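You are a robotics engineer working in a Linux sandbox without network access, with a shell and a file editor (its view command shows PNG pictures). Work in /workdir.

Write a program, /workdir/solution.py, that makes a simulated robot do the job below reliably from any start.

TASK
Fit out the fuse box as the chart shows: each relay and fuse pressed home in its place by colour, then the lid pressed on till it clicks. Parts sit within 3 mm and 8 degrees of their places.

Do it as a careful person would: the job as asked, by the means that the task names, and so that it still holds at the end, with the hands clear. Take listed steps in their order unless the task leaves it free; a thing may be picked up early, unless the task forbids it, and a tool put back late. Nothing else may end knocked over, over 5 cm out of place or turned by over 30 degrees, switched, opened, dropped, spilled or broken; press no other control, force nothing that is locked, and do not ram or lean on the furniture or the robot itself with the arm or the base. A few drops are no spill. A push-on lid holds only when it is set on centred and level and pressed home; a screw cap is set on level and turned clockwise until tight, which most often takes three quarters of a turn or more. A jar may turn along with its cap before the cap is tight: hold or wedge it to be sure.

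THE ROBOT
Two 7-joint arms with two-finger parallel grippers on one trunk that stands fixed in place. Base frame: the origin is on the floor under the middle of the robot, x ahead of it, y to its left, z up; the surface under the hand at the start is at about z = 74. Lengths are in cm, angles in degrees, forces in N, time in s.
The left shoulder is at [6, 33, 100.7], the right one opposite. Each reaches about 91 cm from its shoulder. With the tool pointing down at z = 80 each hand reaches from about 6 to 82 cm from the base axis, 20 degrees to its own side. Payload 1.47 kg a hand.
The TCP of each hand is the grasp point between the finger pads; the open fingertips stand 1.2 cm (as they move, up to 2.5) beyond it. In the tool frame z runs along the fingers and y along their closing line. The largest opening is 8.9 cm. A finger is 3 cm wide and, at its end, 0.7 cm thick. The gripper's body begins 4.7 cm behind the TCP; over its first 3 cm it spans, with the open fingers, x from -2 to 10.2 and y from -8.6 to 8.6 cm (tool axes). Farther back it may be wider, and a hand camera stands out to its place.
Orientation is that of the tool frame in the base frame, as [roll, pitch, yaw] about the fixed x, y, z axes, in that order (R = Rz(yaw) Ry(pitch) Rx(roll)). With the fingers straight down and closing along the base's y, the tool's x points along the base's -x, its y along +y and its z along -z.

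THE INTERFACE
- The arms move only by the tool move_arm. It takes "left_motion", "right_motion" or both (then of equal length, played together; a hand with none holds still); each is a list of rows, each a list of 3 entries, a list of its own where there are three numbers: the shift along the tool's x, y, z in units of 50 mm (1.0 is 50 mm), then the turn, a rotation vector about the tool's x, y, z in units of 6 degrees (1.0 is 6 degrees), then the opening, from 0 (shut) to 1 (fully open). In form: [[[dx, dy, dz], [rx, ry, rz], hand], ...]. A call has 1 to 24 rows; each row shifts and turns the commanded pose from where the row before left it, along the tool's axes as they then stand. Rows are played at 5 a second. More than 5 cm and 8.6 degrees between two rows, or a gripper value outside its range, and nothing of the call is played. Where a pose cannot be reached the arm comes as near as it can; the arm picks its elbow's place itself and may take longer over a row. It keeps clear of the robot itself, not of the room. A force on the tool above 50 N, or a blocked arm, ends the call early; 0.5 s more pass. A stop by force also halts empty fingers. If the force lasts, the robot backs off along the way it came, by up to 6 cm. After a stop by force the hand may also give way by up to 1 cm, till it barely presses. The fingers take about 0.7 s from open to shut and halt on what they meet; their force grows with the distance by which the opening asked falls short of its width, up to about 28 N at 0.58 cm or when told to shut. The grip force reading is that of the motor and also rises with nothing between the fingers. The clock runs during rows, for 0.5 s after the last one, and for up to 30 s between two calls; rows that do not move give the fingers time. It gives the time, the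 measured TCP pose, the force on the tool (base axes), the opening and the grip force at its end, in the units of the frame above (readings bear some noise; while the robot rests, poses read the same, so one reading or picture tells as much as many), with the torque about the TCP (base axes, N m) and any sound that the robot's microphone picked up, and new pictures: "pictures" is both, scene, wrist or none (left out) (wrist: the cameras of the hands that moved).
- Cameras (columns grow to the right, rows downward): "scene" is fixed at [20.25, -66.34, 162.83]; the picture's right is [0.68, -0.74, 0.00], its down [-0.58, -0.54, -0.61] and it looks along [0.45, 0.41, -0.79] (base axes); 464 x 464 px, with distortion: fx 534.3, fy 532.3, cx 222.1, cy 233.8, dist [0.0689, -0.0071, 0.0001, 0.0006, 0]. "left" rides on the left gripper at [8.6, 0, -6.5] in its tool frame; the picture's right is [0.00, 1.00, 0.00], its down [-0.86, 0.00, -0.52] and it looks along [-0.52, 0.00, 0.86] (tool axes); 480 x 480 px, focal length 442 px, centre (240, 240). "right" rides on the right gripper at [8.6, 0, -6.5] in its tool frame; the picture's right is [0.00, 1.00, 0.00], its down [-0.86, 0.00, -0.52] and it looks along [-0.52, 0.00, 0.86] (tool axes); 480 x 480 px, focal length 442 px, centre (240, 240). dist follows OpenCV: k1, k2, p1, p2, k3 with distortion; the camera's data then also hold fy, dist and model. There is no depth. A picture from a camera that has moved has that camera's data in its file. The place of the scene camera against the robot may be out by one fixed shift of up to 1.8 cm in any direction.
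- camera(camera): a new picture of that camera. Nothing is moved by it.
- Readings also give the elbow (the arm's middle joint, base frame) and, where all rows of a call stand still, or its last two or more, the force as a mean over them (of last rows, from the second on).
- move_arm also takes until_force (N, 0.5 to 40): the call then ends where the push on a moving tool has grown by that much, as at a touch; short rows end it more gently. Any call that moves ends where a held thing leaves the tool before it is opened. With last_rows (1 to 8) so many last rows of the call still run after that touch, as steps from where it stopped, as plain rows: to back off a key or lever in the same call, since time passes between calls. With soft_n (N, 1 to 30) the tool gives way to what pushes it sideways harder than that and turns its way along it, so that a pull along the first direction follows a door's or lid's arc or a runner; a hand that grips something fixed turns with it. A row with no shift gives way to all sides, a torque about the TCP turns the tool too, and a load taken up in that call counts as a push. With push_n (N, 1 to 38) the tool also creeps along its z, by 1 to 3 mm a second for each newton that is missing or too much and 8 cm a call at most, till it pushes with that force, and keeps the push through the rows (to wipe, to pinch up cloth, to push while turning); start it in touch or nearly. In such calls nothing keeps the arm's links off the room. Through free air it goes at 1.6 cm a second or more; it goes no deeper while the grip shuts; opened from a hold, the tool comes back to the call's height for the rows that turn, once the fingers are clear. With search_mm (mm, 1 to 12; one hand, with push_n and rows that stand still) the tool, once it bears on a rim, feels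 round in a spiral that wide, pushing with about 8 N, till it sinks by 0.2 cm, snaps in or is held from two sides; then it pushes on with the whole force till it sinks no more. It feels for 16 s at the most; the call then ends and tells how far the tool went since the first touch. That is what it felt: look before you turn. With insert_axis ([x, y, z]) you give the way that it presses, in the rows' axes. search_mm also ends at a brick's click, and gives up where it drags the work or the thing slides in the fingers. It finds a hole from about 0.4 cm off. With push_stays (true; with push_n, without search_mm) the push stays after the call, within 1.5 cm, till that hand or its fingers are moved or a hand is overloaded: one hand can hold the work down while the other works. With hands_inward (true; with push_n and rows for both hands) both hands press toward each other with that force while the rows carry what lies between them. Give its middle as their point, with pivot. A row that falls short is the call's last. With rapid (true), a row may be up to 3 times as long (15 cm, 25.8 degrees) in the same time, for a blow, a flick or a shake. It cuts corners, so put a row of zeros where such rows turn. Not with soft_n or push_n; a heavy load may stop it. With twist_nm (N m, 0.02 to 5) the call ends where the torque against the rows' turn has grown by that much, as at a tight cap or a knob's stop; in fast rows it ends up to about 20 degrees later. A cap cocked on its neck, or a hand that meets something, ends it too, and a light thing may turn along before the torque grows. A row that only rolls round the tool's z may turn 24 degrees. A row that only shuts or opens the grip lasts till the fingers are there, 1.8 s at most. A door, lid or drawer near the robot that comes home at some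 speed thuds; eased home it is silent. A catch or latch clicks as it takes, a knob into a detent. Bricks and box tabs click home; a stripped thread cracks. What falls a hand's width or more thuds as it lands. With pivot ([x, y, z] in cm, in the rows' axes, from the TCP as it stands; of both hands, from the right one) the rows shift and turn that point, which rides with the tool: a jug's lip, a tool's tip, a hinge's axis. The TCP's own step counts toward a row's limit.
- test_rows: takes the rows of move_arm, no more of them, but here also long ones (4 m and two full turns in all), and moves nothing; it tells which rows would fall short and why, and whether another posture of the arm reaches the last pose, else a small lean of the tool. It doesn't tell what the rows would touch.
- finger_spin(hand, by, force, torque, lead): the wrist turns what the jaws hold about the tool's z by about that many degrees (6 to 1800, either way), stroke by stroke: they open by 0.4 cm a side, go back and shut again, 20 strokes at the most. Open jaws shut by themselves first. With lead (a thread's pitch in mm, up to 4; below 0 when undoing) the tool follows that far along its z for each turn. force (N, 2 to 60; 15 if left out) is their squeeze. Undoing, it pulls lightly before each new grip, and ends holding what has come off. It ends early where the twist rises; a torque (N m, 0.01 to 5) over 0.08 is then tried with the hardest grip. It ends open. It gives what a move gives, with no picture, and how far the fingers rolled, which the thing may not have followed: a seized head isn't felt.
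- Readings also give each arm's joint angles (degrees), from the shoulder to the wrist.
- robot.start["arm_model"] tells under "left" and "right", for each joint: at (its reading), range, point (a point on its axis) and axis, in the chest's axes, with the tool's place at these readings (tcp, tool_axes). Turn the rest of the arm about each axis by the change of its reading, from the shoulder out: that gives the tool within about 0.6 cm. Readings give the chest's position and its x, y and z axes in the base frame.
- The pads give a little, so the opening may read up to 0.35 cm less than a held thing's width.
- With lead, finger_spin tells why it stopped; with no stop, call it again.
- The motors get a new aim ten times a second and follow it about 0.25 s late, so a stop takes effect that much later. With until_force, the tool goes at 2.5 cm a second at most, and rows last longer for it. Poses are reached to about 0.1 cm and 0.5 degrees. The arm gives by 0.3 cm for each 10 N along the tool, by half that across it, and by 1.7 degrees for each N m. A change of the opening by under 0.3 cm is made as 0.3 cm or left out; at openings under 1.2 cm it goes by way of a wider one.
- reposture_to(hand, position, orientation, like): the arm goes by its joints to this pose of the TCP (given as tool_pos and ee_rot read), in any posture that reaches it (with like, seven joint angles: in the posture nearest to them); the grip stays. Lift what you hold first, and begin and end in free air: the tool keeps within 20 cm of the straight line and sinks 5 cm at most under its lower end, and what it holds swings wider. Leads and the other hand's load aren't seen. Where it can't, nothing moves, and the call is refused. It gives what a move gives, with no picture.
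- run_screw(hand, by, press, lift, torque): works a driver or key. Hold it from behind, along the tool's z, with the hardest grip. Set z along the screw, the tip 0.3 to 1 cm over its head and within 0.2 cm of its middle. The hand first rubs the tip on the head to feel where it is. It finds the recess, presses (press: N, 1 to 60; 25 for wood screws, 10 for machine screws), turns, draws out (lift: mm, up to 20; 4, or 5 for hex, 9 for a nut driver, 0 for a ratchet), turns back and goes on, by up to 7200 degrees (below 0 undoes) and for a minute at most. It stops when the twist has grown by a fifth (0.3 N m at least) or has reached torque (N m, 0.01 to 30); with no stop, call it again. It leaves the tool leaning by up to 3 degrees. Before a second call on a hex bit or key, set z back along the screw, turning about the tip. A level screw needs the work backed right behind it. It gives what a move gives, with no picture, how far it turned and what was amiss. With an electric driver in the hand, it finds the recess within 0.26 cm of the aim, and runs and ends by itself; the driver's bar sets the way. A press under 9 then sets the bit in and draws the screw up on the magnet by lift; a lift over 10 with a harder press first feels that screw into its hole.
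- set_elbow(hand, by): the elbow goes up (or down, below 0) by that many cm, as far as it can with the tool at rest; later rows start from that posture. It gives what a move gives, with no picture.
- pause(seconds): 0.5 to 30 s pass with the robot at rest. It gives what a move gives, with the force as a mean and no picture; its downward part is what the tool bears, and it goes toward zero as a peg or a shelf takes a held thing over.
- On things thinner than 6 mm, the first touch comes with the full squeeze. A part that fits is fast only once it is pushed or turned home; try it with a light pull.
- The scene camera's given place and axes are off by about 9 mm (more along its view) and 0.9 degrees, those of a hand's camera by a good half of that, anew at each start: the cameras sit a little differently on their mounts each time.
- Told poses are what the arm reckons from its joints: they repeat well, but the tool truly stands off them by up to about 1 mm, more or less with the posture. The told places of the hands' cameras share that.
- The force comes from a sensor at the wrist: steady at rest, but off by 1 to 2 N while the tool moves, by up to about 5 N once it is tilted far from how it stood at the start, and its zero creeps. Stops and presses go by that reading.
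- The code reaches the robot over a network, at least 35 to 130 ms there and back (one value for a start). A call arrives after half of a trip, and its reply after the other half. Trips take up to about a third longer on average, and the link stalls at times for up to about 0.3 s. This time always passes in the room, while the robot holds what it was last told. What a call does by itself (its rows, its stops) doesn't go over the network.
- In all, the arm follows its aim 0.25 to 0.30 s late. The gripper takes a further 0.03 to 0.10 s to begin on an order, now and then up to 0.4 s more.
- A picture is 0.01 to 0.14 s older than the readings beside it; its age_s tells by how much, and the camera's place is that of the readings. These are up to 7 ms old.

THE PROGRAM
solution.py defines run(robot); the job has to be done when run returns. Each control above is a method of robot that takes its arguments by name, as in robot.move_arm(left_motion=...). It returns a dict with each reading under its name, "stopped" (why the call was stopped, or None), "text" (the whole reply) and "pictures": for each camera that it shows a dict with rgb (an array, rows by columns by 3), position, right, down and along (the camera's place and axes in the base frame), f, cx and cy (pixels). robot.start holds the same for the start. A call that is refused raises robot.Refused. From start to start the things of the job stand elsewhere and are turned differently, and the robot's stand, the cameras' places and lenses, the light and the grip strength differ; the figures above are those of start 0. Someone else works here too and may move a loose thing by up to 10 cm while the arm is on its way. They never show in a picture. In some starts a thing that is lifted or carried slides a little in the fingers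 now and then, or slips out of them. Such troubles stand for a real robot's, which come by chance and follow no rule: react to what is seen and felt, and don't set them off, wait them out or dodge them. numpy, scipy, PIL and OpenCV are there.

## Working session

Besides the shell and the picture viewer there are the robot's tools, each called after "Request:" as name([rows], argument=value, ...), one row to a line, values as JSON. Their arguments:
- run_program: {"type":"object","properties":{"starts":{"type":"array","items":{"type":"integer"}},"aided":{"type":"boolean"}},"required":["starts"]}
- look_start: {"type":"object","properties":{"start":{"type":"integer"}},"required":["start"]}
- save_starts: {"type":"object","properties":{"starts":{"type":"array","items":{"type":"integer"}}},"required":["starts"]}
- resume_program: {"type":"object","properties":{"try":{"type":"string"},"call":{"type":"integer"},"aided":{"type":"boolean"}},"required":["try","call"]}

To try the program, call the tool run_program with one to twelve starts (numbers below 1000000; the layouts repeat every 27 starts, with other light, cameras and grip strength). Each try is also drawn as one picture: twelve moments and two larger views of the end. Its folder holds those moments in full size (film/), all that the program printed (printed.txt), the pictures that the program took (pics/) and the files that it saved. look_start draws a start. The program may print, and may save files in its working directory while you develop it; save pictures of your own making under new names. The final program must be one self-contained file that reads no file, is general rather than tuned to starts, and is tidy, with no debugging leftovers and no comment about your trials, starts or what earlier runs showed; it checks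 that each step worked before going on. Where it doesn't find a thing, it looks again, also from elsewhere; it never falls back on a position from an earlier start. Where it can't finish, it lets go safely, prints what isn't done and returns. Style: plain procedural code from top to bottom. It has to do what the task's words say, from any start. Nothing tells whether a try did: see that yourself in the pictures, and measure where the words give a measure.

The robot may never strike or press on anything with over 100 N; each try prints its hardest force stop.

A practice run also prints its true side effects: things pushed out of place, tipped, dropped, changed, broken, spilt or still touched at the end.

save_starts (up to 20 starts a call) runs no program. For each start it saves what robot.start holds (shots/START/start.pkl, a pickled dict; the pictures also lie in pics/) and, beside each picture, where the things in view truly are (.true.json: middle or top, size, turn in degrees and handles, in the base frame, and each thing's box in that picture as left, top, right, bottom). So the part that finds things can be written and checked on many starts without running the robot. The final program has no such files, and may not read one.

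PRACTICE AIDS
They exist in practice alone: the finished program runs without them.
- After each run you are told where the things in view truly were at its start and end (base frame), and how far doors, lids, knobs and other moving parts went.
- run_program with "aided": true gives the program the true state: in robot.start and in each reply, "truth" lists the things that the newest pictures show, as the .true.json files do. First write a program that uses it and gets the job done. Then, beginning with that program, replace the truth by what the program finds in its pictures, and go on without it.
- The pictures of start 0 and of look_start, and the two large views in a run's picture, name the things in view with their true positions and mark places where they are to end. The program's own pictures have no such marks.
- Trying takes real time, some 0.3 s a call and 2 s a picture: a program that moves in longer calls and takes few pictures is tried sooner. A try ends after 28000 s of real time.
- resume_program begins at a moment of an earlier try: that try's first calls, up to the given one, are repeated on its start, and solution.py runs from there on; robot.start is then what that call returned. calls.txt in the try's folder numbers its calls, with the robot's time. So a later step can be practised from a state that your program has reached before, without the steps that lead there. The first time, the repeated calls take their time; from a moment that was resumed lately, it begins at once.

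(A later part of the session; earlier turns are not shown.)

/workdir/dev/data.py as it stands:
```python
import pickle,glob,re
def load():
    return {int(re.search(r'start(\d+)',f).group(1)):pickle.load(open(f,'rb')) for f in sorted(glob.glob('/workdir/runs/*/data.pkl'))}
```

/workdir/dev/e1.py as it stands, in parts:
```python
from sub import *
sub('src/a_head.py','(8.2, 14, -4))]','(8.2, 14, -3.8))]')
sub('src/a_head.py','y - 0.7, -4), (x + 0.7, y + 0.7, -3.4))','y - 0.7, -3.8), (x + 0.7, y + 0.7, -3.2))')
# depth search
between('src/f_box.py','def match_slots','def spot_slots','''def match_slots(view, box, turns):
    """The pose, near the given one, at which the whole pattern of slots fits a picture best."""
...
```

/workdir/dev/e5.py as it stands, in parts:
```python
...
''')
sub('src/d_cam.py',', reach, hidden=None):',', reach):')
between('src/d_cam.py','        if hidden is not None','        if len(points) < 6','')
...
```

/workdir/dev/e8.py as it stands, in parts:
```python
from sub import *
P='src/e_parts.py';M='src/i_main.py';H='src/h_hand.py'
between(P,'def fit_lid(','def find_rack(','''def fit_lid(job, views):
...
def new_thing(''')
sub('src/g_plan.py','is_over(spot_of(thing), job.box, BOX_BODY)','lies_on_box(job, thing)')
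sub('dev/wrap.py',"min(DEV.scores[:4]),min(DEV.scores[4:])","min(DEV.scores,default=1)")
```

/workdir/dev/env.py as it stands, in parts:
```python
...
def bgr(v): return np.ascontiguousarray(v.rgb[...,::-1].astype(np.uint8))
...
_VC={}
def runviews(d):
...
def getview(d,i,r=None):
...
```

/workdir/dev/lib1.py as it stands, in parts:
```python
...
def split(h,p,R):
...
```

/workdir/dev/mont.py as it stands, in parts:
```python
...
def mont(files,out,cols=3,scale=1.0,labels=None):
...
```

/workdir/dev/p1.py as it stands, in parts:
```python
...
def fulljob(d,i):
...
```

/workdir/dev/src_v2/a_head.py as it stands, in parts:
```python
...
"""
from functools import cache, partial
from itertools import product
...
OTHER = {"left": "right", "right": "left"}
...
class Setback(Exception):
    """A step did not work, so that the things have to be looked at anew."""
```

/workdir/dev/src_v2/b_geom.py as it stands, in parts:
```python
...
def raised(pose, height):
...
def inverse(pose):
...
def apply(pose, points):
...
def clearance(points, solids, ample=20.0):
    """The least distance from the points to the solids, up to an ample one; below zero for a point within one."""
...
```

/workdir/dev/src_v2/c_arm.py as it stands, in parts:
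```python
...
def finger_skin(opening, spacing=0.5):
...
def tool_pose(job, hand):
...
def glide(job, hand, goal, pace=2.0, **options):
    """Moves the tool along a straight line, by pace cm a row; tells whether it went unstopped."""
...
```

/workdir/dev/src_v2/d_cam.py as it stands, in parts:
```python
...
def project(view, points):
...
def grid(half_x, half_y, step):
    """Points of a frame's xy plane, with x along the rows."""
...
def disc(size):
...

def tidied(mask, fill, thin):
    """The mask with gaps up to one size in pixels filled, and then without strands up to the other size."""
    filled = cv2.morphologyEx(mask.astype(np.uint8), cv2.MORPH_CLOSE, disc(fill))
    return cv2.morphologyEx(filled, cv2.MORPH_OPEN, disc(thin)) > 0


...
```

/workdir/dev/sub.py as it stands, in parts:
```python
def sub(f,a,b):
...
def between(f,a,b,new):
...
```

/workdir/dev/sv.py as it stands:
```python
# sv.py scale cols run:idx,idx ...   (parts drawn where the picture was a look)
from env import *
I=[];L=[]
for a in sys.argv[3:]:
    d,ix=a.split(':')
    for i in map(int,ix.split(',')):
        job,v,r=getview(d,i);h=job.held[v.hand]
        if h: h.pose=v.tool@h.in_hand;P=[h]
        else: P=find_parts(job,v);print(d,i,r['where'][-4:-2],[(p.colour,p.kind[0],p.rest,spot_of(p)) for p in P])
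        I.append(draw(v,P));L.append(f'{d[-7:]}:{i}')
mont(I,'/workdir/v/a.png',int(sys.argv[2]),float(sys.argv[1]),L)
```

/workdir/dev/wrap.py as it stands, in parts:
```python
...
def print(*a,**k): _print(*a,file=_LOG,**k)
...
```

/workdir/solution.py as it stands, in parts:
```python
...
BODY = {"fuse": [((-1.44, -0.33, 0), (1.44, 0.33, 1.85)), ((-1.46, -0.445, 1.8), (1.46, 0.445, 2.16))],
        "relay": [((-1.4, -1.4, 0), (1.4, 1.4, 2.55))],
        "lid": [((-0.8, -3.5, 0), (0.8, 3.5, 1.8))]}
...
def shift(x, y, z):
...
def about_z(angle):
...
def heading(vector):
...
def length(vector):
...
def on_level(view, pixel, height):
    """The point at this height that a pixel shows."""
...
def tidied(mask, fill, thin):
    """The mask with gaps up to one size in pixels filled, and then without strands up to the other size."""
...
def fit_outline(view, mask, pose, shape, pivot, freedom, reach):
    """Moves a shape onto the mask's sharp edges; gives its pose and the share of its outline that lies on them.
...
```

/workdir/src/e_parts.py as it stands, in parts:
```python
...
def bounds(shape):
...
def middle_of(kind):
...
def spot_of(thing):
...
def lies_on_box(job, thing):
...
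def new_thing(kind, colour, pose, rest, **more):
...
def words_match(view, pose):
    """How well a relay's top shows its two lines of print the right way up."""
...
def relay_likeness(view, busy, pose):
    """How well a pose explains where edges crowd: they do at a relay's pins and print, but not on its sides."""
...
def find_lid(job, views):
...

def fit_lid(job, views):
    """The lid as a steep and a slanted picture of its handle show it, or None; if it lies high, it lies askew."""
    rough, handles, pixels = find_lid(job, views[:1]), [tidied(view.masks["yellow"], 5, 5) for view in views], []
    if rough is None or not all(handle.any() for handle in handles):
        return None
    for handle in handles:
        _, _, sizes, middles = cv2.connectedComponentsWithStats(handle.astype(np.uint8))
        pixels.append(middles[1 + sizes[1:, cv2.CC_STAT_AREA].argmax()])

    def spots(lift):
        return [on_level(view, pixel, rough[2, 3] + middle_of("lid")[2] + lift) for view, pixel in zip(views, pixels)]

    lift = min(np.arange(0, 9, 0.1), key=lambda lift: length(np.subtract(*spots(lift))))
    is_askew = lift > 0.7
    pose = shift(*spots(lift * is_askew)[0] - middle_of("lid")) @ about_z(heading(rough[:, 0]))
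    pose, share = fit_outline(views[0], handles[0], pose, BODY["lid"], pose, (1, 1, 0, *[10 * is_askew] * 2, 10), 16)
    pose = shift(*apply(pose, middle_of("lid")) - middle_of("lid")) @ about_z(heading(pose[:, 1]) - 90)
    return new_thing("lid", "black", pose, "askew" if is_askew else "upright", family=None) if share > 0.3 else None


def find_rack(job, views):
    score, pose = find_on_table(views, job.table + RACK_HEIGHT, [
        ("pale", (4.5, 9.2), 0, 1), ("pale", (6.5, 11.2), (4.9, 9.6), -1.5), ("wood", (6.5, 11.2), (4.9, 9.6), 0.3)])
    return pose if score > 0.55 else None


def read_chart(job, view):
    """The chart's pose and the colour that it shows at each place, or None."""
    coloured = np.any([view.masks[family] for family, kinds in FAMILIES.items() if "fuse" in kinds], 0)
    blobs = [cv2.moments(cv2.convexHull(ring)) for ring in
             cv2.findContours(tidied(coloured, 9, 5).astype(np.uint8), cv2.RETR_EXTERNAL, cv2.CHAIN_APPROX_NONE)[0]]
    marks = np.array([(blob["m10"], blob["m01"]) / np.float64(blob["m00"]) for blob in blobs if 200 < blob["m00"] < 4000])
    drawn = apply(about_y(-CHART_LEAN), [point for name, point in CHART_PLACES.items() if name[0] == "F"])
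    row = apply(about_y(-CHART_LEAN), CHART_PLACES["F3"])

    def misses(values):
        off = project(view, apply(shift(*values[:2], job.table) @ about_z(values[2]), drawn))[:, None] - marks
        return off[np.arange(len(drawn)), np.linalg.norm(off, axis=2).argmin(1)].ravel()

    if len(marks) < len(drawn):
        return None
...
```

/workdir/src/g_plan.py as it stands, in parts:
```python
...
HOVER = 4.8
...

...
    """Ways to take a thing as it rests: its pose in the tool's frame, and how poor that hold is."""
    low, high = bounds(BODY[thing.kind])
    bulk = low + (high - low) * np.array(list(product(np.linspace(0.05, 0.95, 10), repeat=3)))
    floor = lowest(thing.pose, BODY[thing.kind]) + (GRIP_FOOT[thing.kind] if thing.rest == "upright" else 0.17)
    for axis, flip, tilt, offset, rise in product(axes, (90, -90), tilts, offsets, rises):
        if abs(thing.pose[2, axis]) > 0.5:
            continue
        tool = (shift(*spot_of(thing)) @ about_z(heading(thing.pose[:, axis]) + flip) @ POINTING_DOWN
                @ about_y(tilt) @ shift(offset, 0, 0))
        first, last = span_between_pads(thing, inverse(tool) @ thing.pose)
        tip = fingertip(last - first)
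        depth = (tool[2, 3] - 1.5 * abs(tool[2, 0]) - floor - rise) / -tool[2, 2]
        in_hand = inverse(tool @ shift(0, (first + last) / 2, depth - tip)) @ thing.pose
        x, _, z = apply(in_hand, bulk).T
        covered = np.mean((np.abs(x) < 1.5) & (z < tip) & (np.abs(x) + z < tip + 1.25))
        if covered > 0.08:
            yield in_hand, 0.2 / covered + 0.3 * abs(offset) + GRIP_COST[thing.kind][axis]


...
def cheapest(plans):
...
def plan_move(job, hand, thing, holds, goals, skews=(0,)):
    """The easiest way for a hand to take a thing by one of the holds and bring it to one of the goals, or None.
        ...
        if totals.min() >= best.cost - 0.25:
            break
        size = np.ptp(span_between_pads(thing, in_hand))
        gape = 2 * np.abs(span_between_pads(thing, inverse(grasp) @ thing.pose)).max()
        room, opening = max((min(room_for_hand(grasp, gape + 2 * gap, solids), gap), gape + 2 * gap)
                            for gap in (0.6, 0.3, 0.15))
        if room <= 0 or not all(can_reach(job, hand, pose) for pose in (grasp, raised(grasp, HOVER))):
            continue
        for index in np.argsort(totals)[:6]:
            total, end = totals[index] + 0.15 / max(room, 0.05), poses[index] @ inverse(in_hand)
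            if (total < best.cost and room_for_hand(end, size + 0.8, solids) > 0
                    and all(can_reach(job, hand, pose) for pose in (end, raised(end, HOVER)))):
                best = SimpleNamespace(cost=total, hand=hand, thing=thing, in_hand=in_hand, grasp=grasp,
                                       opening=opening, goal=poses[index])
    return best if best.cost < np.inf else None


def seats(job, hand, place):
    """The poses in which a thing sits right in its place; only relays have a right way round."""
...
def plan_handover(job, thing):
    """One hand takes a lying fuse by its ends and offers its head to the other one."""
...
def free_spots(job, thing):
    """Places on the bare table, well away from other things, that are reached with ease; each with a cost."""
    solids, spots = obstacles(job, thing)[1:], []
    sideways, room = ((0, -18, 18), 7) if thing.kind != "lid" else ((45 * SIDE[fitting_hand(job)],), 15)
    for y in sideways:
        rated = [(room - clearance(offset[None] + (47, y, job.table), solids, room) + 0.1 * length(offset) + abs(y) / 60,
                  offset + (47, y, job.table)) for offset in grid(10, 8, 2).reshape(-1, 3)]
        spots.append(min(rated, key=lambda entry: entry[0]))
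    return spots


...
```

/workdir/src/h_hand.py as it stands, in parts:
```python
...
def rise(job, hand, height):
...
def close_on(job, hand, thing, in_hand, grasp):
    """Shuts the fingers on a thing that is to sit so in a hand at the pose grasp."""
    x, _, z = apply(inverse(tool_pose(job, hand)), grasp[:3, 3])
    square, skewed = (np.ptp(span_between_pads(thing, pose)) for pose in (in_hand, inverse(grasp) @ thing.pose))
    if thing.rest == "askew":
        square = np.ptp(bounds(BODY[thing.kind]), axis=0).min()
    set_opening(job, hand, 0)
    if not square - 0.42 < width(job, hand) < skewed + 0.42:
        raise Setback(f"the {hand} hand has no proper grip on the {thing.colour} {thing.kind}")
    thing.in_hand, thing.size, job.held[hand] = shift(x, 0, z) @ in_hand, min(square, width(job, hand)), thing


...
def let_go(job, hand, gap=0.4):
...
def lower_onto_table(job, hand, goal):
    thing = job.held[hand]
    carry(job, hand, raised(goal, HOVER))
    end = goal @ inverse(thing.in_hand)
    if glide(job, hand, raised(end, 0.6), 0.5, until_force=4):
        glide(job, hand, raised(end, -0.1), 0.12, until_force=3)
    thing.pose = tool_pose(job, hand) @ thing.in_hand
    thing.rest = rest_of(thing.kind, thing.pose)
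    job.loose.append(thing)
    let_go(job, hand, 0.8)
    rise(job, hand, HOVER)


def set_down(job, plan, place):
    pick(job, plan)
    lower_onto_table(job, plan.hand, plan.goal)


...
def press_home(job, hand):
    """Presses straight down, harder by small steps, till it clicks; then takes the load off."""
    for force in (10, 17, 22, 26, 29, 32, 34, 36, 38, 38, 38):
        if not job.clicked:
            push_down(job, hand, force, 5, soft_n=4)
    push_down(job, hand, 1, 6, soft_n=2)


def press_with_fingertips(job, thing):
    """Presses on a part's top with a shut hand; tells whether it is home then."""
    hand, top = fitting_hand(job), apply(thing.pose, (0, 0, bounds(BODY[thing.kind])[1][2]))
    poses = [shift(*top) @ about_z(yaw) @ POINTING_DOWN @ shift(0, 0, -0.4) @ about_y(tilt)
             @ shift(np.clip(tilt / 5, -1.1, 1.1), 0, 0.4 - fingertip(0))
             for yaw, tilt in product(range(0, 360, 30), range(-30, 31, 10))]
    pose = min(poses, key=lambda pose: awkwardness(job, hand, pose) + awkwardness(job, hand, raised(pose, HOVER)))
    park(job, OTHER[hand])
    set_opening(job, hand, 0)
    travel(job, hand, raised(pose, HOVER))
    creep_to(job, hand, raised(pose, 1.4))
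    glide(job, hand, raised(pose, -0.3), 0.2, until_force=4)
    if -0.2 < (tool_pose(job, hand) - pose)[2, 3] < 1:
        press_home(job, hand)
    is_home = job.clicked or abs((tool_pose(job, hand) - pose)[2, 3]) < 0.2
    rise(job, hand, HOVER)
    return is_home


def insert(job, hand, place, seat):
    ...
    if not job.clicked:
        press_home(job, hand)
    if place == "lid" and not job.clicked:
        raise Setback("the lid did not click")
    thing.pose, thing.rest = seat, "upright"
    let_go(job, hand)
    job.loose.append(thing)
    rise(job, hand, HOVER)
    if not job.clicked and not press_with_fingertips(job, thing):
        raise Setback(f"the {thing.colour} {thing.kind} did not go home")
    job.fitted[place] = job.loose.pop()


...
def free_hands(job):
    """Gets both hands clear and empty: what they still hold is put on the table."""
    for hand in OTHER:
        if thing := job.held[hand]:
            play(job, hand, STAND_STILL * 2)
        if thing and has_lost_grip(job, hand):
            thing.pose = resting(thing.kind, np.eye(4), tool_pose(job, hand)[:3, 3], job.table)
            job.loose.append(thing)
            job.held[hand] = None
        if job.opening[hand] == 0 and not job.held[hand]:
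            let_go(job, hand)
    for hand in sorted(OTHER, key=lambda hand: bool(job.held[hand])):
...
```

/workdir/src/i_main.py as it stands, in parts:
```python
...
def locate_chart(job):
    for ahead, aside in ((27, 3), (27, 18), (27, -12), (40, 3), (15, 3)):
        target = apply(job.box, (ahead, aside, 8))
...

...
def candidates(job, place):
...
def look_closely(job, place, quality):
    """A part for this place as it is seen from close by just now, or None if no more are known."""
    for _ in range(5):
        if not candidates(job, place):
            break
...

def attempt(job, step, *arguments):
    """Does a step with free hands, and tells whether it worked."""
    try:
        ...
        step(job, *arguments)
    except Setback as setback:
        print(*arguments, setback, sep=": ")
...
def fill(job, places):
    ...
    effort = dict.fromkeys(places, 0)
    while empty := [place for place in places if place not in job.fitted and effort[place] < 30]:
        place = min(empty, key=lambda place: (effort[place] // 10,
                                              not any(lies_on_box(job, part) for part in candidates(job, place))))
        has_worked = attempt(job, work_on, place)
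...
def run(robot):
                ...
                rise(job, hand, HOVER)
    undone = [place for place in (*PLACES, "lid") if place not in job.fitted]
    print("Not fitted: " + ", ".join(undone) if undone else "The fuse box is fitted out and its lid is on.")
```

```bash
cd /workdir/dev; grep -v "move_arm\|inspect\|refused" ../runs/022_start30/log.txt | sed 's/cost.*open//; s/cpu.*v/v/' | awk '/cannot be taken/{f=1} f' | cut -c1-150 | head -50
```

```text
F3: the yellow fuse cannot be taken as it lies
[1676 c912] F3 yellow upright [ 67.15 -11.54  79.49] true-est [-0.05  0.04  0.95] tilt 46 yaw 172 -> set_down right  2.1 v135 k909
[1694 c917]     closed right 0.87 27.4 [-0.3, 1.8, 0.0]
[1716 c930] F2 blue flat [48.34 -1.46 74.41] true-est [ 0.07 -0.03  0.03] tilt 87 yaw -0 -> hand_over left  4.1 v137 k924
[1730 c938]     closed left 2.93 28.2 [0.7, -0.3, -0.2]
[1744 c944]     closed right 0.87 28.1 [-0.9, 1.0, -0.5]
[1764 c950]     pushed [-4.52  3.51  0.08] 0.87 [2.7, 2.0, -3.3]
[1772 c955]     pushed [-4.44  3.61 -0.1 ] 0.87 [0.2, 1.8, 4.7]
F3: the yellow fuse cannot be taken as it lies
[1790 c966] F3 yellow upright [ 67.13 -11.5   79.49] true-est [-0.03  0.    0.95] tilt 46 yaw 172 -> set_down right  2.1 v140 k963
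[1806 c970]     closed right 0.87 27.9 [-0.8, 1.8, 0.0]
[1829 c985] F2 blue flat [48.21 -1.33 74.41] true-est [ 0.   -0.06  0.03] tilt 87 yaw -0 -> hand_over left  4.1 v142 k977
[1839 c990]     closed left 2.93 28.2 [1.0, 0.2, 0.0]
[1853 c996]     closed right 0.87 27.9 [-0.2, 1.3, -0.4]
[1869 c1003]     pushed [-4.45  3.56 -0.11] 0.87 [-2.1, 0.7, 0.7]
F3: the yellow fuse cannot be taken as it lies
[1885 c1014] F3 yellow upright [ 67.11 -11.52  79.49] true-est [-0.01  0.02  0.95] tilt 46 yaw 172 -> set_down right  2.1 v145 k1011
[1902 c1018]     closed right 0.87 27.4 [-0.4, 1.4, 0.1]
[1924 c1031] F2 blue flat [48.29 -1.3  74.41] true-est [ 0.02 -0.08  0.03] tilt 87 yaw -0 -> hand_over left  4.1 v147 k1025
[1939 c1039]     closed left 2.93 27.9 [1.0, 0.3, -0.3]
[1953 c1045]     closed right 0.87 28.0 [-0.6, 0.9, -0.8]
[1969 c1051]     pushed [-4.37  3.59 -0.18] 0.87 [-3.8, 0.8, 2.5]
F3: the yellow fuse cannot be taken as it lies
[1988 c1062] F3 yellow flat [ 67.09 -10.9   78.81] true-est [ 0.1  -1.23  1.02] tilt 46 yaw 172 -> set_down right  3.2 v150 k1059
F3: the right hand touched something on its way
[2016 c1072] F3 yellow upright [ 67.35 -11.6   79.49] true-est [-0.05  0.    1.05] tilt 49 yaw 162 -> set_down right  3.2 v152 k1069
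[2043 c1076]     closed right 2.93 27.8 [1.0, 1.5, 0.2]
[2068 c1091] F7 green flat [45.02 -1.12 74.41] true-est [0.03 0.01 0.03] tilt 87 yaw 1 -> hand_over left  4.1 v154 k1083
[2082 c1098]     closed left 2.93 27.8 [1.1, -0.3, -0.1]
[2096 c1105]     closed right 0.87 27.7 [-1.7, 0.7, -0.4]
[2125 c1112]     pushed [-0.42  1.73 -0.14] 0.87 [-0.1, 1.6, 0.2]
[2145 c1124]     pushed [-0.33  1.74 -0.22] 0.87 [0.2, 2.2, 5.6]
[2181 c1146]     tips True False
[2186 c1150] F3 yellow flat [ 67.59 -11.24  78.81] true-est [0.   0.28 0.42] tilt 62 yaw -0 -> set_down right  3.2 v155 k1147
[2200 c1154]     closed right 2.93 27.8 [1.5, 1.5, 0.1]
[2217 c1164] F3 yellow flat [46.8  -0.23 74.41] true-est [-0.02 -0.12  0.03] tilt 87 yaw -1 -> set_down right  4.1 v156 k1160
[2233 c1169]     closed right 3.04 27.6 [-0.5, 1.3, -0.3]
[2249 c1178] F3 yellow flat [ 47.04 -17.91  74.41] true-est [-0.05 -0.05  0.03] tilt 87 yaw -0 -> set_down right  4.1 v157 k1175
[2268 c1184]     closed right 3.04 27.8 [-0.4, 1.4, 1.4]
[2286 c1194] F3 yellow flat [46.96 18.07 74.41] true-est [ 0.03 -0.04  0.03] tilt 87 yaw -1 -> set_down left  4.1 v158 k1190
[2303 c1198]     closed left 3.04 27.4 [1.5, 0.0, 0.4]
[2318 c1207] F3 yellow flat [48.96  8.11 74.41] true-est [ 0.01 -0.06  0.03] tilt 87 yaw -0 -> set_down left  4.1 v159 k1204
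[2335 c1213]     closed left 3.04 27.8 [1.4, -0.1, 0.1]
[2352 c1222] F3 yellow flat [44.96  0.09 74.41] true-est [ 0.01 -0.05  0.03] tilt 87 yaw -1 -> set_down left  4.1 v160 k1219
[2368 c1226]     closed left 3.04 28.3 [1.5, 0.1, 0.3]
Not fitted: F3, lid
```

```bash
cd /workdir/dev; python - <<'E'
from p1 import *
for i in (156,157,160):
    job,v,k=fulljob('022_start30',i);env.look_at=lambda *a,**k:v
    th=look_closely(job,'F3',1);print([(t.colour,t.rest,spot_of(t)) for t in job.loose],plan_handover(job,th) is not None)
E
python sv.py .6 4 022_start30:155,156,157,160 >/dev/null
```

```text
[('black', 'upright', array([ 59. , -45. ,  79.3])), ('purple', 'upright', array([63.78, 17.14, 76.78])), ('yellow', 'flat', array([46.8 , -0.23, 74.41])), ('orange', 'flat', array([44.76, -0.38, 74.41]))] False
[('black', 'upright', array([ 59. , -45. ,  79.3])), ('purple', 'upright', array([63.78, 17.14, 76.78])), ('orange', 'flat', array([44.76, -0.38, 74.41])), ('yellow', 'flat', array([ 47.04, -17.91,  74.41])), ('orange', 'flat', array([ 45.05, -18.29,  74.41]))] False
[('black', 'upright', array([ 59. , -45. ,  79.3])), ('purple', 'upright', array([63.78, 17.14, 76.78])), ('orange', 'flat', array([ 45.05, -18.29,  74.41])), ('orange', 'flat', array([44.96, 17.69, 74.41])), ('orange', 'flat', array([46.95,  8.43, 74.41])), ('yellow', 'flat', array([44.96,  0.09, 74.41])), ('orange', 'flat', array([42.94,  0.35, 74.41]))] False
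```

View /workdir/v/a.png

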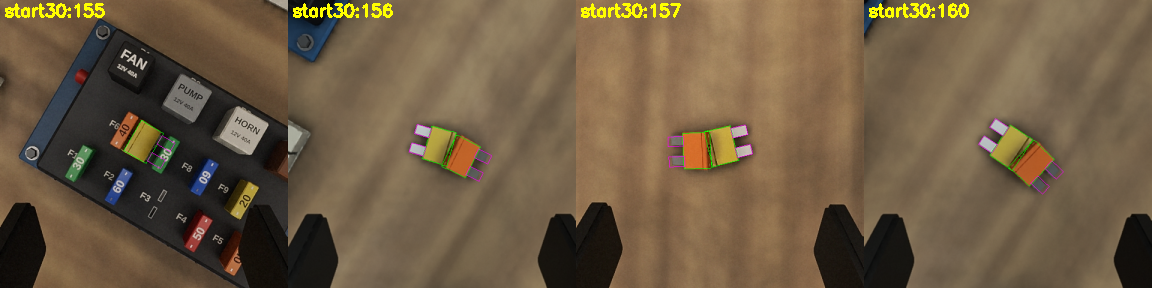

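```bash
cd /workdir/dev; grep -c "tips True False" ../runs/0{16,17,18,19,22}_*/log.txt | grep -v ":0"; cat > e9.py <<'E'
from sub import *
G='src/g_plan.py';M='src/i_main.py';H='src/h_hand.py'
sub(G,'''        for index in np.argsort(totals)[:6]:
            total, end = totals[index] + 0.15 / max(room, 0.05), poses[index] @ inverse(in_hand)
''','''        catches_more = clearance(apply(grasp, finger_skin(round(size - 0.8, 1))), solids[1:], 1) < 0
        for index in np.argsort(totals)[:6]:
            total, end = totals[index] + 0.15 / max(room, 0.05) + 4 * catches_more, poses[index] @ inverse(in_hand)
''')
sub(M,'''key=lambda place: (effort[place] // 10,
                                              not any(lies_on_box(job, part) for part in candidates(job, place))))''','''key=lambda place: (not any(lies_on_box(job, part) for part in candidates(job, place)),
                                              effort[place] // 10))''')
sub(M,'effort[place] < 30','effort[place] < 40')
sub(H,'''with a shut hand; tells whether it is home then."""''','''with a shut hand."""''')
sub(H,'''    is_home = job.clicked or abs((tool_pose(job, hand) - pose)[2, 3]) < 0.2
    rise(job, hand, HOVER)
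    return is_home
''','''    rise(job, hand, HOVER)
''')
sub(H,'''    if not job.clicked and not press_with_fingertips(job, thing):
        raise Setback(f"the {thing.colour} {thing.kind} did not go home")''','''    if not job.clicked:
        press_with_fingertips(job, thing)
    if not job.clicked:
        raise Setback(f"the {thing.colour} {thing.kind} did not go home")''')
E
python e9.py; python p1.py 022_start30:156:F3 022_start30:155:F3; for s in 33 28; do grep -v "move_arm\|inspect\|refused" ../runs/022_start$s/log.txt | sed 's/cost.*open//; s/cpu.*v/v/' | awk '/lid/{f=1} f' | cut -c1-150; done
```

```text
../runs/022_start30/log.txt:1
022_start30:156:F3 k 1160 flat set_down yellow fuse right 1.4 4.120000000000003 7
022_start30:155:F3 k 1147 flat set_down yellow fuse right 8.8 3.22 6
[1851 c984] lid black upright [ 66.22 -48.76  79.3 ] true-est [ 0.08  0.06 -0.  ] tilt 0 yaw 179 -> fit_in right  2.8 v95 k978
[1860 c988]     closed right 1.61 28.0 [-0.7, 0.8, 0.9]
lid: STAGED DROP
[1879 c1003] lid black askew [ 75.51 -17.13  81.78] true-est [-1.01  0.13  0.52] tilt 27 yaw 178 -> set_down right  2.8 v97 k997
[1894 c1010]     closed right 2.11 27.8 [-1.1, 0.7, 15.0]
lid: the right hand has no proper grip on the black lid
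[1904 c1018] lid black askew [ 75.07 -17.54  81.9 ] true-est [-0.87  0.44  0.4 ] tilt 27 yaw 173 -> set_down right  8.2 v99 k1012
[1917 c1025]     closed right 7.37 27.9 [2.7, -0.3, 15.5]
lid: a thing slipped out of the fingers
[1928 c1034] lid black askew [ 74.81 -17.7   81.8 ] true-est [-0.91  0.5   0.5 ] tilt 27 yaw 173 -> set_down right  2.8 v101 k1028
[1942 c1041]     closed right 2.35 28.0 [-0.8, 1.2, 12.3]
lid: the right hand has no proper grip on the black lid
[1954 c1049] lid black askew [ 75.17 -17.59  82.  ] true-est [-0.97  0.49  0.3 ] tilt 27 yaw 174 -> set_down right  8.2 v103 k1043
[1969 c1056]     closed right 7.37 27.7 [-0.9, 0.6, 0.7]
[1986 c1067] lid black upright [ 45.75 -44.87  79.3 ] true-est [ 0.05  0.07 -0.  ] tilt 0 yaw 179 -> fit_in right  2.8 v105 k1061
[1996 c1071]     closed right 1.61 27.8 [-0.6, 0.3, 0.1]
[2018 c1082]     pushed [0.01 0.05 3.15] 1.61 [3.9, 1.9, 1.6]
The fuse box is fitted out and its lid is on.
[2036 c1178] lid black upright [ 52.94 -59.68  79.3 ] true-est [-0.04 -0.02 -0.  ] tilt 0 yaw 0 -> fit_in right  2.8 v193 k1172
[2047 c1184]     closed right 1.61 28.2 [-0.1, -0.1, 1.0]
lid: STAGED DROP
[2069 c1199] lid black upright [ 64.23 -31.98  79.3 ] true-est [-0.33  0.08  3.4 ] tilt 15 yaw -179 -> fit_in right  2.8 v195 k1193
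lid: the right hand touched something on its way
[2085 c1209] lid black askew [ 64.26 -32.37  82.3 ] true-est [-0.26  0.47  0.4 ] tilt 15 yaw -179 -> set_down right  2.8 v197 k1203
[2098 c1214]     closed right 1.72 28.0 [-2.4, -0.2, 1.6]
[2116 c1225] lid black upright [ 47.04 -47.04  79.3 ] true-est [ 0.06 -0.06 -0.  ] tilt 0 yaw 0 -> fit_in right  2.8 v199 k1219
[2126 c1230]     closed right 1.61 27.7 [-0.1, 0.6, 1.9]
[2147 c1241]     pushed [ 0.   -0.08  3.62] 1.61 [3.7, 0.6, 2.3]
The fuse box is fitted out and its lid is on.
```

```bash
cd /workdir/dev; python - <<'E'
from env import *
I=[]
for i in (194,195,196,197):
    job,v,r=getview('022_start28',i);I.append(bgr(v))
mont(I,'/workdir/v/a.png',4,.6)
E
```

```text
(no output)
```

View /workdir/v/a.png

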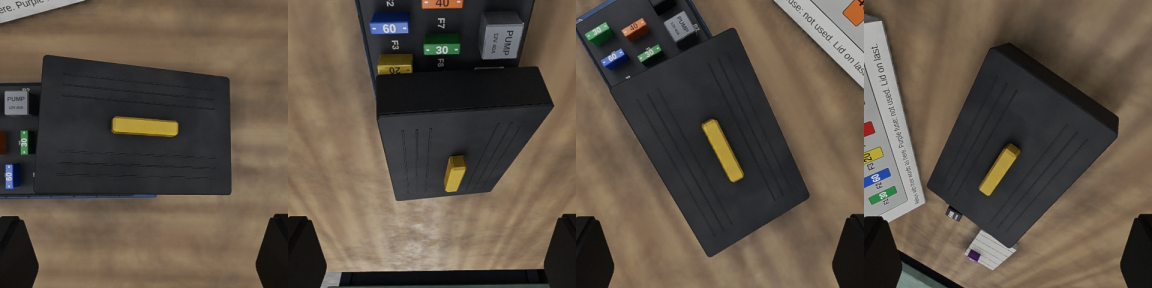

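```bash
cd /workdir/dev; cat > e10.py <<'E'
from sub import *
P='src/e_parts.py';H='src/h_hand.py'
between(P,'def fit_lid(','def find_rack(','''def blobs(mask):
    """The area and the middle of each patch of a mask that is more than a speck, the largest first."""
    rings = cv2.findContours(mask.astype(np.uint8), cv2.RETR_EXTERNAL, cv2.CHAIN_APPROX_NONE)[0]
    moments = sorted((cv2.moments(cv2.convexHull(ring)) for ring in rings), key=lambda sums: -sums["m00"])
    return [(sums["m00"], np.array([sums["m10"], sums["m01"]]) / sums["m00"]) for sums in moments if sums["m00"] > 200]


def fit_lid(job, steep, slanted):
    """The lid as two pictures of its handle show it, or None; if it lies high, it lies askew on something."""
    rough, handle = find_lid(job, [steep]), tidied(steep.masks["yellow"], 5, 5)
    firsts, seconds = blobs(handle), blobs(tidied(slanted.masks["yellow"], 5, 5))
    if rough is None or not firsts or not seconds:
        return None
    first, level = firsts[0][1], rough[2, 3] + middle_of("lid")[2]
    miss, lift = min((length(on_level(steep, first, level + lift) - on_level(slanted, second, level + lift)), lift)
                     for (_, second), lift in product(seconds, np.arange(0, 9, 0.1)))
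    is_askew = lift > 0.7
    pose = shift(*on_level(steep, first, level + lift * is_askew) - middle_of("lid")) @ about_z(heading(rough[:, 0]))
    pose, share = fit_outline(steep, handle, pose, BODY["lid"], pose, (1, 1, 0, 10 * is_askew, 10 * is_askew, 10), 16)
    if miss > 1.5 or share < 0.3:
        return None
    levelled = shift(*apply(pose, middle_of("lid")) - middle_of("lid")) @ about_z(heading(pose[:, 1]) - 90)
    return new_thing("lid", "black", levelled, "askew" if is_askew else "upright", family=None)


''')
between(P,'    blobs = [cv2.moments','    drawn = apply','''    marks = np.array([middle for area, middle in blobs(tidied(coloured, 9, 5)) if area < 4000])
''')
sub(H,"square = np.ptp(bounds(BODY[thing.kind]), axis=0).min()","square, skewed = np.ptp(bounds(BODY[thing.kind]), axis=0).min(), skewed + 0.6")
sub('src/i_main.py','fit_lid(job, views)','fit_lid(job, *views)')
E
python e10.py; python - <<'E'
from env import *
for d in sorted(glob.glob('/workdir/runs/022_*')):
    d=d.split('/')[-1];V=runviews(d);ix=[i for i,r in enumerate(V) if 'locate_lid' in r['where'] and 'overview' not in r['where']];o=[]
    for i in ix[::2]:
        job,a,r=getview(d,i);l=fit_lid(job,a,getview(d,i+1)[1]);T=[t for t in r['truth'] if 'lid' in t['name']]
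        o.append(l and (l.rest[0],round(float(l.pose[2,3]-1.3-T[0]['centre'][2]),1)))
    i=next(i for i,r in enumerate(V) if 'locate_chart' in r['where']);job,v,r=getview(d,i)
    print(d,o,''.join(c[:3] for c in read_chart(job,v)[1].values())=='blagrewhibrooragrebluyelgrebluyelredora')
E
cd ..; ./mk.sh final; awk 'length>120{print FNR": "length}' solution.py | tr '\n' ' '; python - <<'E'
import ast,re,collections
s=open('/workdir/solution.py').read();t=ast.parse(s)
used=collections.Counter(n.id for n in ast.walk(t) if isinstance(n,ast.Name) and isinstance(n.ctx,ast.Load))
top=set()
for n in t.body:
    names=[n.name] if isinstance(n,(ast.FunctionDef,ast.ClassDef)) else [x.id for x in n.targets] if isinstance(n,ast.Assign) else [a.asname or a.name for a in n.names] if isinstance(n,(ast.Import,ast.ImportFrom)) else []
    top|=set(names)
    for x in names:
        if not used[x]: print('unused',x)
for f in t.body:
    if isinstance(f,ast.FunctionDef):
        st={n.id for n in ast.walk(f) if isinstance(n,ast.Name) and isinstance(n.ctx,ast.Store)}|{a.arg for a in f.args.args}
        ld={n.id for n in ast.walk(f) if isinstance(n,ast.Name) and isinstance(n.ctx,ast.Load)}
        if st-ld-{'_'}: print(f.name,'unused',st-ld-{'_'})
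        if st&top: print(f.name,'shadows',st&top)
E
```

```text
022_start27 [('u', 0.0), ('a', -0.5), ('u', 0.0)] True
022_start28 [('u', 0.0), ('a', -0.3), ('a', -0.4), ('u', 0.0)] True
022_start29 [('u', 0.0), ('a', -0.4), ('u', 0.0)] True
1701 solution.py
718: 121 797: 122 1018: 123 1022: 123 1084: 124 1217: 122 1249: 121 1567: 124 1582: 123 unused run
tidied shadows {'fill'}
grasps shadows {'rise'}
set_down unused {'place'}Traceback (most recent call last):
  File "<stdin>", line 8, in <module>
TypeError: 'NoneType' object is not subscriptable
```

```bash
cd /workdir/dev; python - <<'E'
from env import *
import env
I=[];L=[];n=0
for d in sorted(glob.glob('/workdir/runs/022_*')+glob.glob('/workdir/runs/01[6-9]_*')):
    d=d.split('/')[-1]
    try: V=runviews(d)
    except Exception: continue
    o=[]
    for i in [i for i,r in enumerate(V) if 'locate_chart' in r['where']]:
        job,v,r=getview(d,i);c=read_chart(job,v);o.append(c and ''.join(c[:3] for c in c[1].values())=='blagrewhibrooragrebluyelgrebluyelredora')
        if not o[-1]: I.append(bgr(v));L.append(d)
    n+=1
    if o!=[True]: print(d,o)
    if d[:3]=='022':
        ix=[i for i,r in enumerate(V) if 'locate_lid' in r['where'] and 'overview' not in r['where']];o=[]
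        for i in ix[::2]:
            job,a,r=getview(d,i);l=fit_lid(job,a,getview(d,i+1)[1]);T=[t for t in r['truth'] if 'lid' in t['name']]
            o.append(l and (l.rest[0],round(float(l.pose[2,3]-1.3-T[0]['centre'][2]),1)))
        print(d,o)
    env._VC.clear()
print(n);mont(I,'/workdir/v/a.png',4,.6,L)
E
```

```text
016_start13 [None, None, True]
016_start19 [None, None, True]
016_start3 [None, None, True]
016_start4 [None, None, True]
016_start8 [None, None, True]
017_start19 [None, None, True]
017_start3 [None, None, True]
017_start8 [None, None, True]
018_start21 [None, None, True]
019_start44 [None, None, True]
019_start48 [None, None, True]
019_start51 [None, None, True]
022_start27 [('u', 0.0), ('a', -0.5), ('u', 0.0)]
022_start28 [('u', 0.0), ('a', -0.3), ('a', -0.4), ('u', 0.0)]
022_start29 [('u', 0.0), ('a', -0.4), ('u', 0.0)]
022_start30 [None, None, True]
022_start30 []
022_start31 [None, None, True]
022_start31 [('u', 0.0), ('a', -0.4), ('u', 0.0)]
022_start32 [('u', 0.0), ('a', -0.4), ('u', 0.0)]
022_start33 [('u', 0.0), ('a', -0.9), ('a', -0.4), ('a', -0.5), ('a', -0.3), ('u', 0.0)]
022_start34 [('u', 0.0), ('a', -0.1), ('u', 0.0)]
44
```

View /workdir/v/a.png

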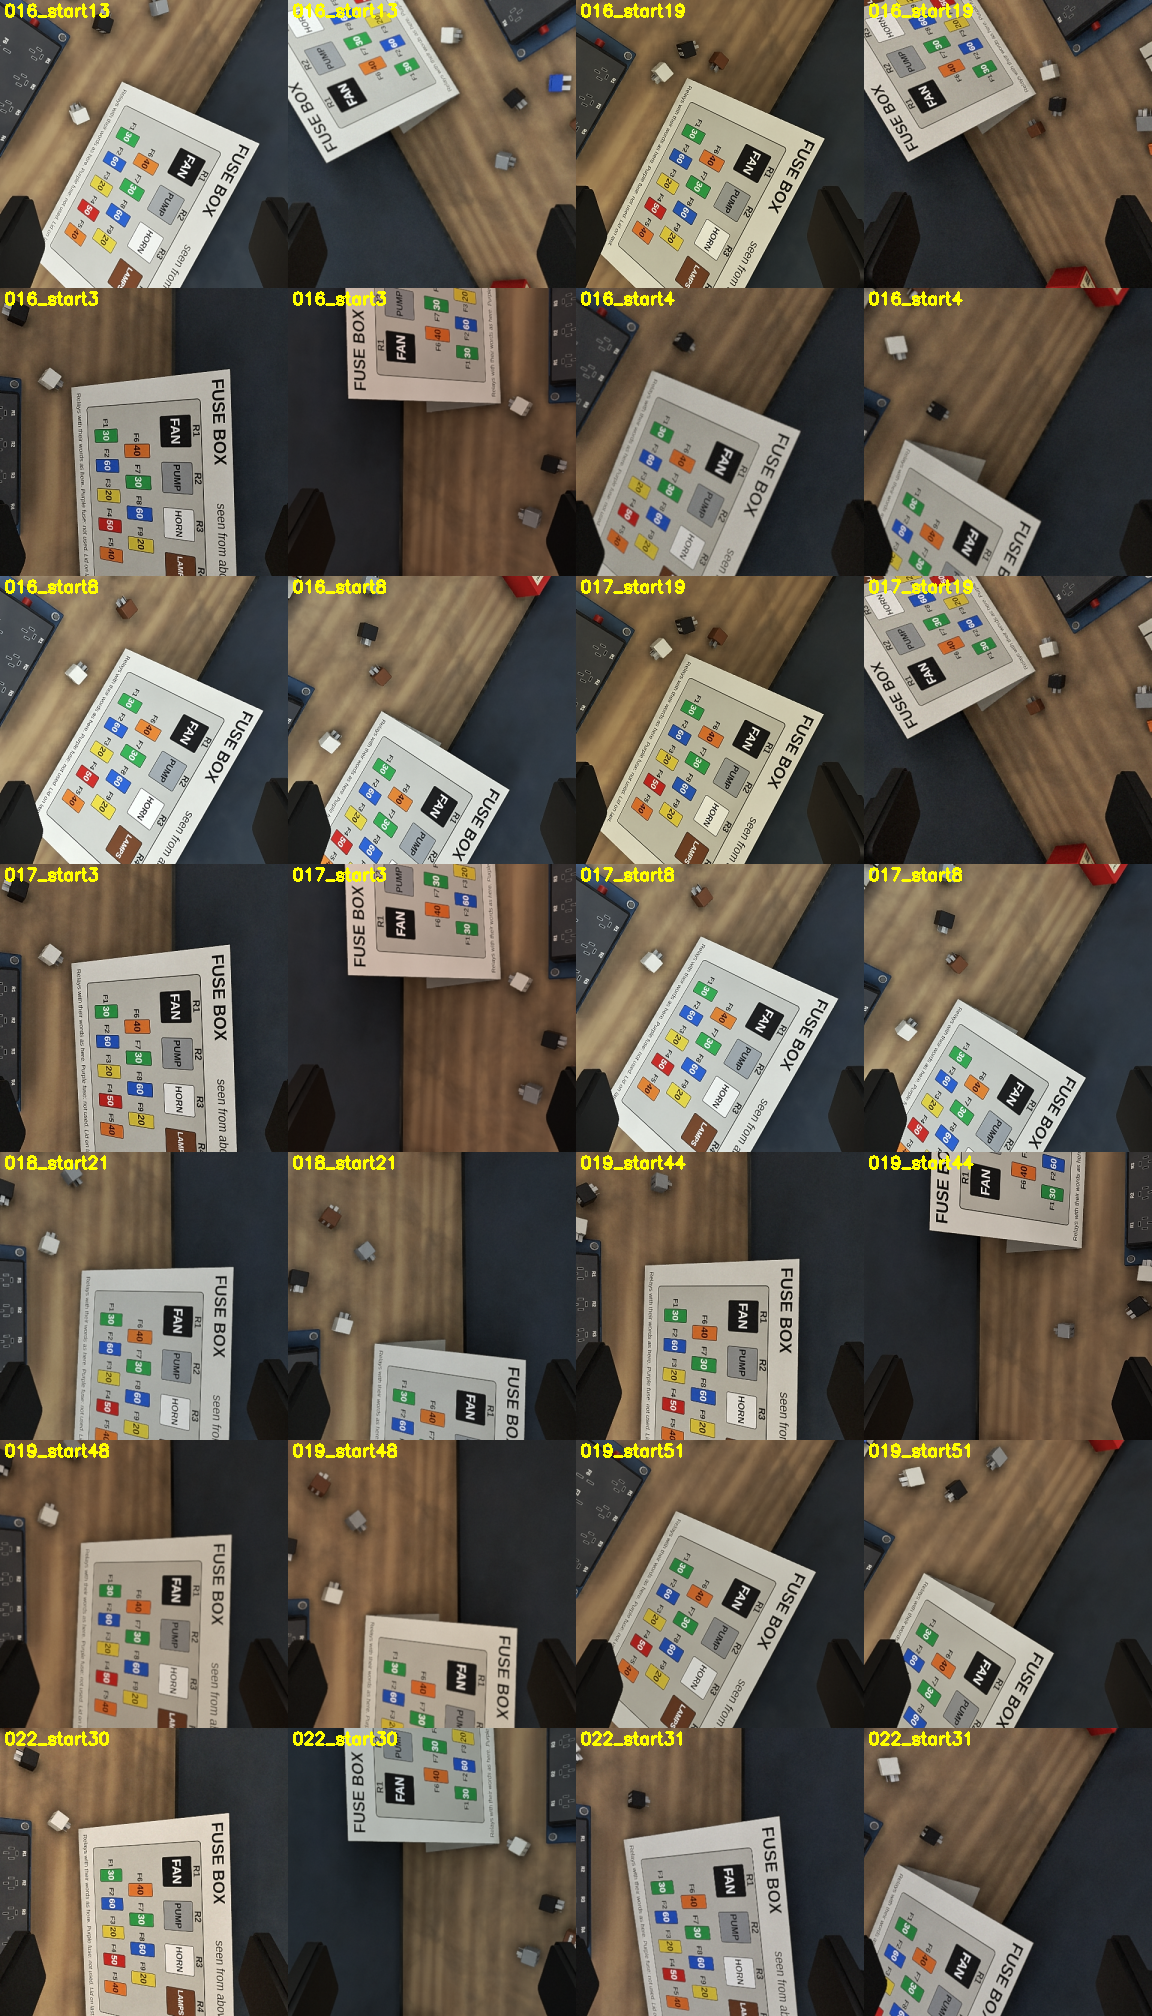

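```bash
cd /workdir/dev; cat > e11.py <<'E'
from sub import *
P='src/e_parts.py';H='src/h_hand.py';M='src/i_main.py';G='src/g_plan.py';D='src/d_cam.py';F='src/f_box.py'
sub(M,'((27, 3), (27, 18), (27, -12), (40, 3), (15, 3))','product((27, 40, 15), (2, -7, 11, -16, 20))')
sub(D,'def tidied(mask, fill, thin):','def tidied(mask, gap, strand):')
sub(D,'disc(fill)','disc(gap)');sub(D,'disc(thin)','disc(strand)')
sub(G,'''def grasps(thing, axes=(0, 1, 2), tilts=range(-60, 61, 5), offsets=(0, -0.8, 0.8, -1.5, 1.5), rises=(0, 0.4, 0.8, 1.3)):''','''def grasps(thing, axes, tilts=range(-60, 61, 5), offsets=(0, -0.8, 0.8, -1.5, 1.5), lifts=(0, 0.4, 0.8, 1.3)):''')
sub(G,'offset, rise in product(axes, (90, -90), tilts, offsets, rises)','offset, lift in product(axes, (90, -90), tilts, offsets, lifts)')
sub(G,'- floor - rise)','- floor - lift)')
sub(H,'def set_down(job, plan, place):','def set_down(job, plan, _place):')
sub(M,'''    """Does a step with free hands, and tells whether it worked."""''','''    """Does a step with free hands, and tells whether it worked; a picture that makes no sense is a setback too."""''')
sub(M,'except Setback as setback:','except (Setback, IndexError, ValueError, cv2.error) as setback:')
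between(M,'        for hand in OTHER:\n            if job.held[hand]:\n                glide','    undone =','''        put_down_here(job)
''')
sub(M,'def attempt(','''def put_down_here(job):
    """Lowers what the hands still hold till it bears on something, and lets go."""
    for hand in OTHER:
        if job.held[hand]:
            with suppress(Setback):
                glide(job, hand, raised(tool_pose(job, hand), -30), 0.4, until_force=4)
                let_go(job, hand, 0.8)
                rise(job, hand, HOVER)


def attempt(''')
sub('src/a_head.py','from functools','from contextlib import suppress\nfrom functools')
E
python e11.py; cd ..; awk 'length>120{print FILENAME":"FNR": "$0}' src/*.py
```

```text
src/e_parts.py:110:                 pose, share = fit_outline(near, body[window], pose, BODY["fuse"], shift(*apply(pose, middle_of("fuse"))),
src/e_parts.py:189:             score = 5 * share + relay_likeness(view, busy, pose) + (4 * words_match(view, pose) - 1) * (rest == "upright")
src/e_parts.py:410:         pixels = project(view, apply(chart @ shift(*point), grid(1.9, 0.7 if kind == "fuse" else 1.9, 0.1))).reshape(-1, 2)
src/e_parts.py:414:         family = max((family for family in FAMILIES if kind in FAMILIES[family]), key=lambda f: view.masks[f][patch].sum())
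src/f_box.py:51:     poses = [pose for distance in (21, 28, 34) for pose in viewpoints(job, hand, job.box[:3, 3], distance, (0, 20, 32, 44))]
src/g_plan.py:93:     return cheapest(plan_move(job, hand, thing, holds, [(seat, 0) for seat in seats(job, hand, place)]) for hand in OTHER)
src/g_plan.py:125:         rated = [(room - clearance(offset[None] + (47, y, job.table), solids, room) + 0.1 * length(offset) + abs(y) / 60,
src/i_main.py:60:     job.rack = fit_outline(view, tidied(view.masks["pale"], 9, 0), job.rack, RACK_BODY, job.rack, (1, 1, 0, 0, 0, 5), 24)[0]
src/i_main.py:75:         thing = min(candidates(job, place), key=lambda part: (part.doubt < np.inf, not lies_on_box(job, part), part.doubt))
```

```bash
cd /workdir/dev; cat > e12.py <<'E'
from sub import *
P='src/e_parts.py';H='src/h_hand.py';M='src/i_main.py';G='src/g_plan.py';D='src/d_cam.py';F='src/f_box.py'
sub(P,'''                pose, share = fit_outline(near, body[window], pose, BODY["fuse"], shift(*apply(pose, middle_of("fuse"))),
                                          (0.5, 0.5, 0, 0, 0, 15), reach * view.scale)''','''                pivot = shift(*apply(pose, middle_of("fuse")))
                pose, share = fit_outline(near, body[window], pose, BODY["fuse"], pivot, (0.5, 0.5, 0, 0, 0, 15),
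                                          reach * view.scale)''')
sub(P,'''relay_likeness(view, busy, pose) + (4 * words_match(view, pose) - 1) * (rest == "upright")
''','''relay_likeness(view, busy, pose)
            if rest == "upright":
                score += 4 * words_match(view, pose) - 1
''')
sub(P,'''        pixels = project(view, apply(chart @ shift(*point), grid(1.9, 0.7 if kind == "fuse" else 1.9, 0.1))).reshape(-1, 2)
''','''        field = grid(1.9, 0.7 if kind == "fuse" else 1.9, 0.1).reshape(-1, 3)
        pixels = project(view, apply(chart, field + point))
''')
sub(P,'''FAMILIES[family]), key=lambda f: view.masks[f][patch].sum())''','''FAMILIES[family]),
                     key=lambda family: view.masks[family][patch].sum())''')
sub(F,'(21, 28, 34) for pose','(21, 28, 34)\n             for pose')
sub(G,'''    return cheapest(plan_move(job, hand, thing, holds, [(seat, 0) for seat in seats(job, hand, place)]) for hand in OTHER)''','''    return cheapest(plan_move(job, hand, thing, holds, [(seat, 0) for seat in seats(job, hand, place)])
                    for hand in OTHER)''')
between(G,'        rated = [(room','        spots.append','''        easy = np.array([47, y, job.table])
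        rated = [(room - clearance(spot[None], solids, room) + 0.1 * length(spot - easy) + abs(y) / 60, spot)
                 for spot in easy + grid(10, 8, 2).reshape(-1, 3)]
''')
sub(M,'''    job.rack = fit_outline(view, tidied(view.masks["pale"], 9, 0), job.rack,''','''    pale = tidied(view.masks["pale"], 9, 0)
    job.rack = fit_outline(view, pale, job.rack,''')
sub(M,'''        thing = min(candidates(job, place), key=lambda part: (part.doubt''','''        thing = min(candidates(job, place),
                    key=lambda part: (part.doubt''')
sub(M,'''    """A part for this place as it is seen from close by just now, or None if no more are known."""''','''    """A part for this place as it is seen from close by just now, or None if no more are known.

    A part that has been handled, so that its doubt is endless, comes first; then one that lies on the box.
    """''')
E
python e12.py; cd ..; ./mk.sh dev
```

```text
1805 solution.py
```

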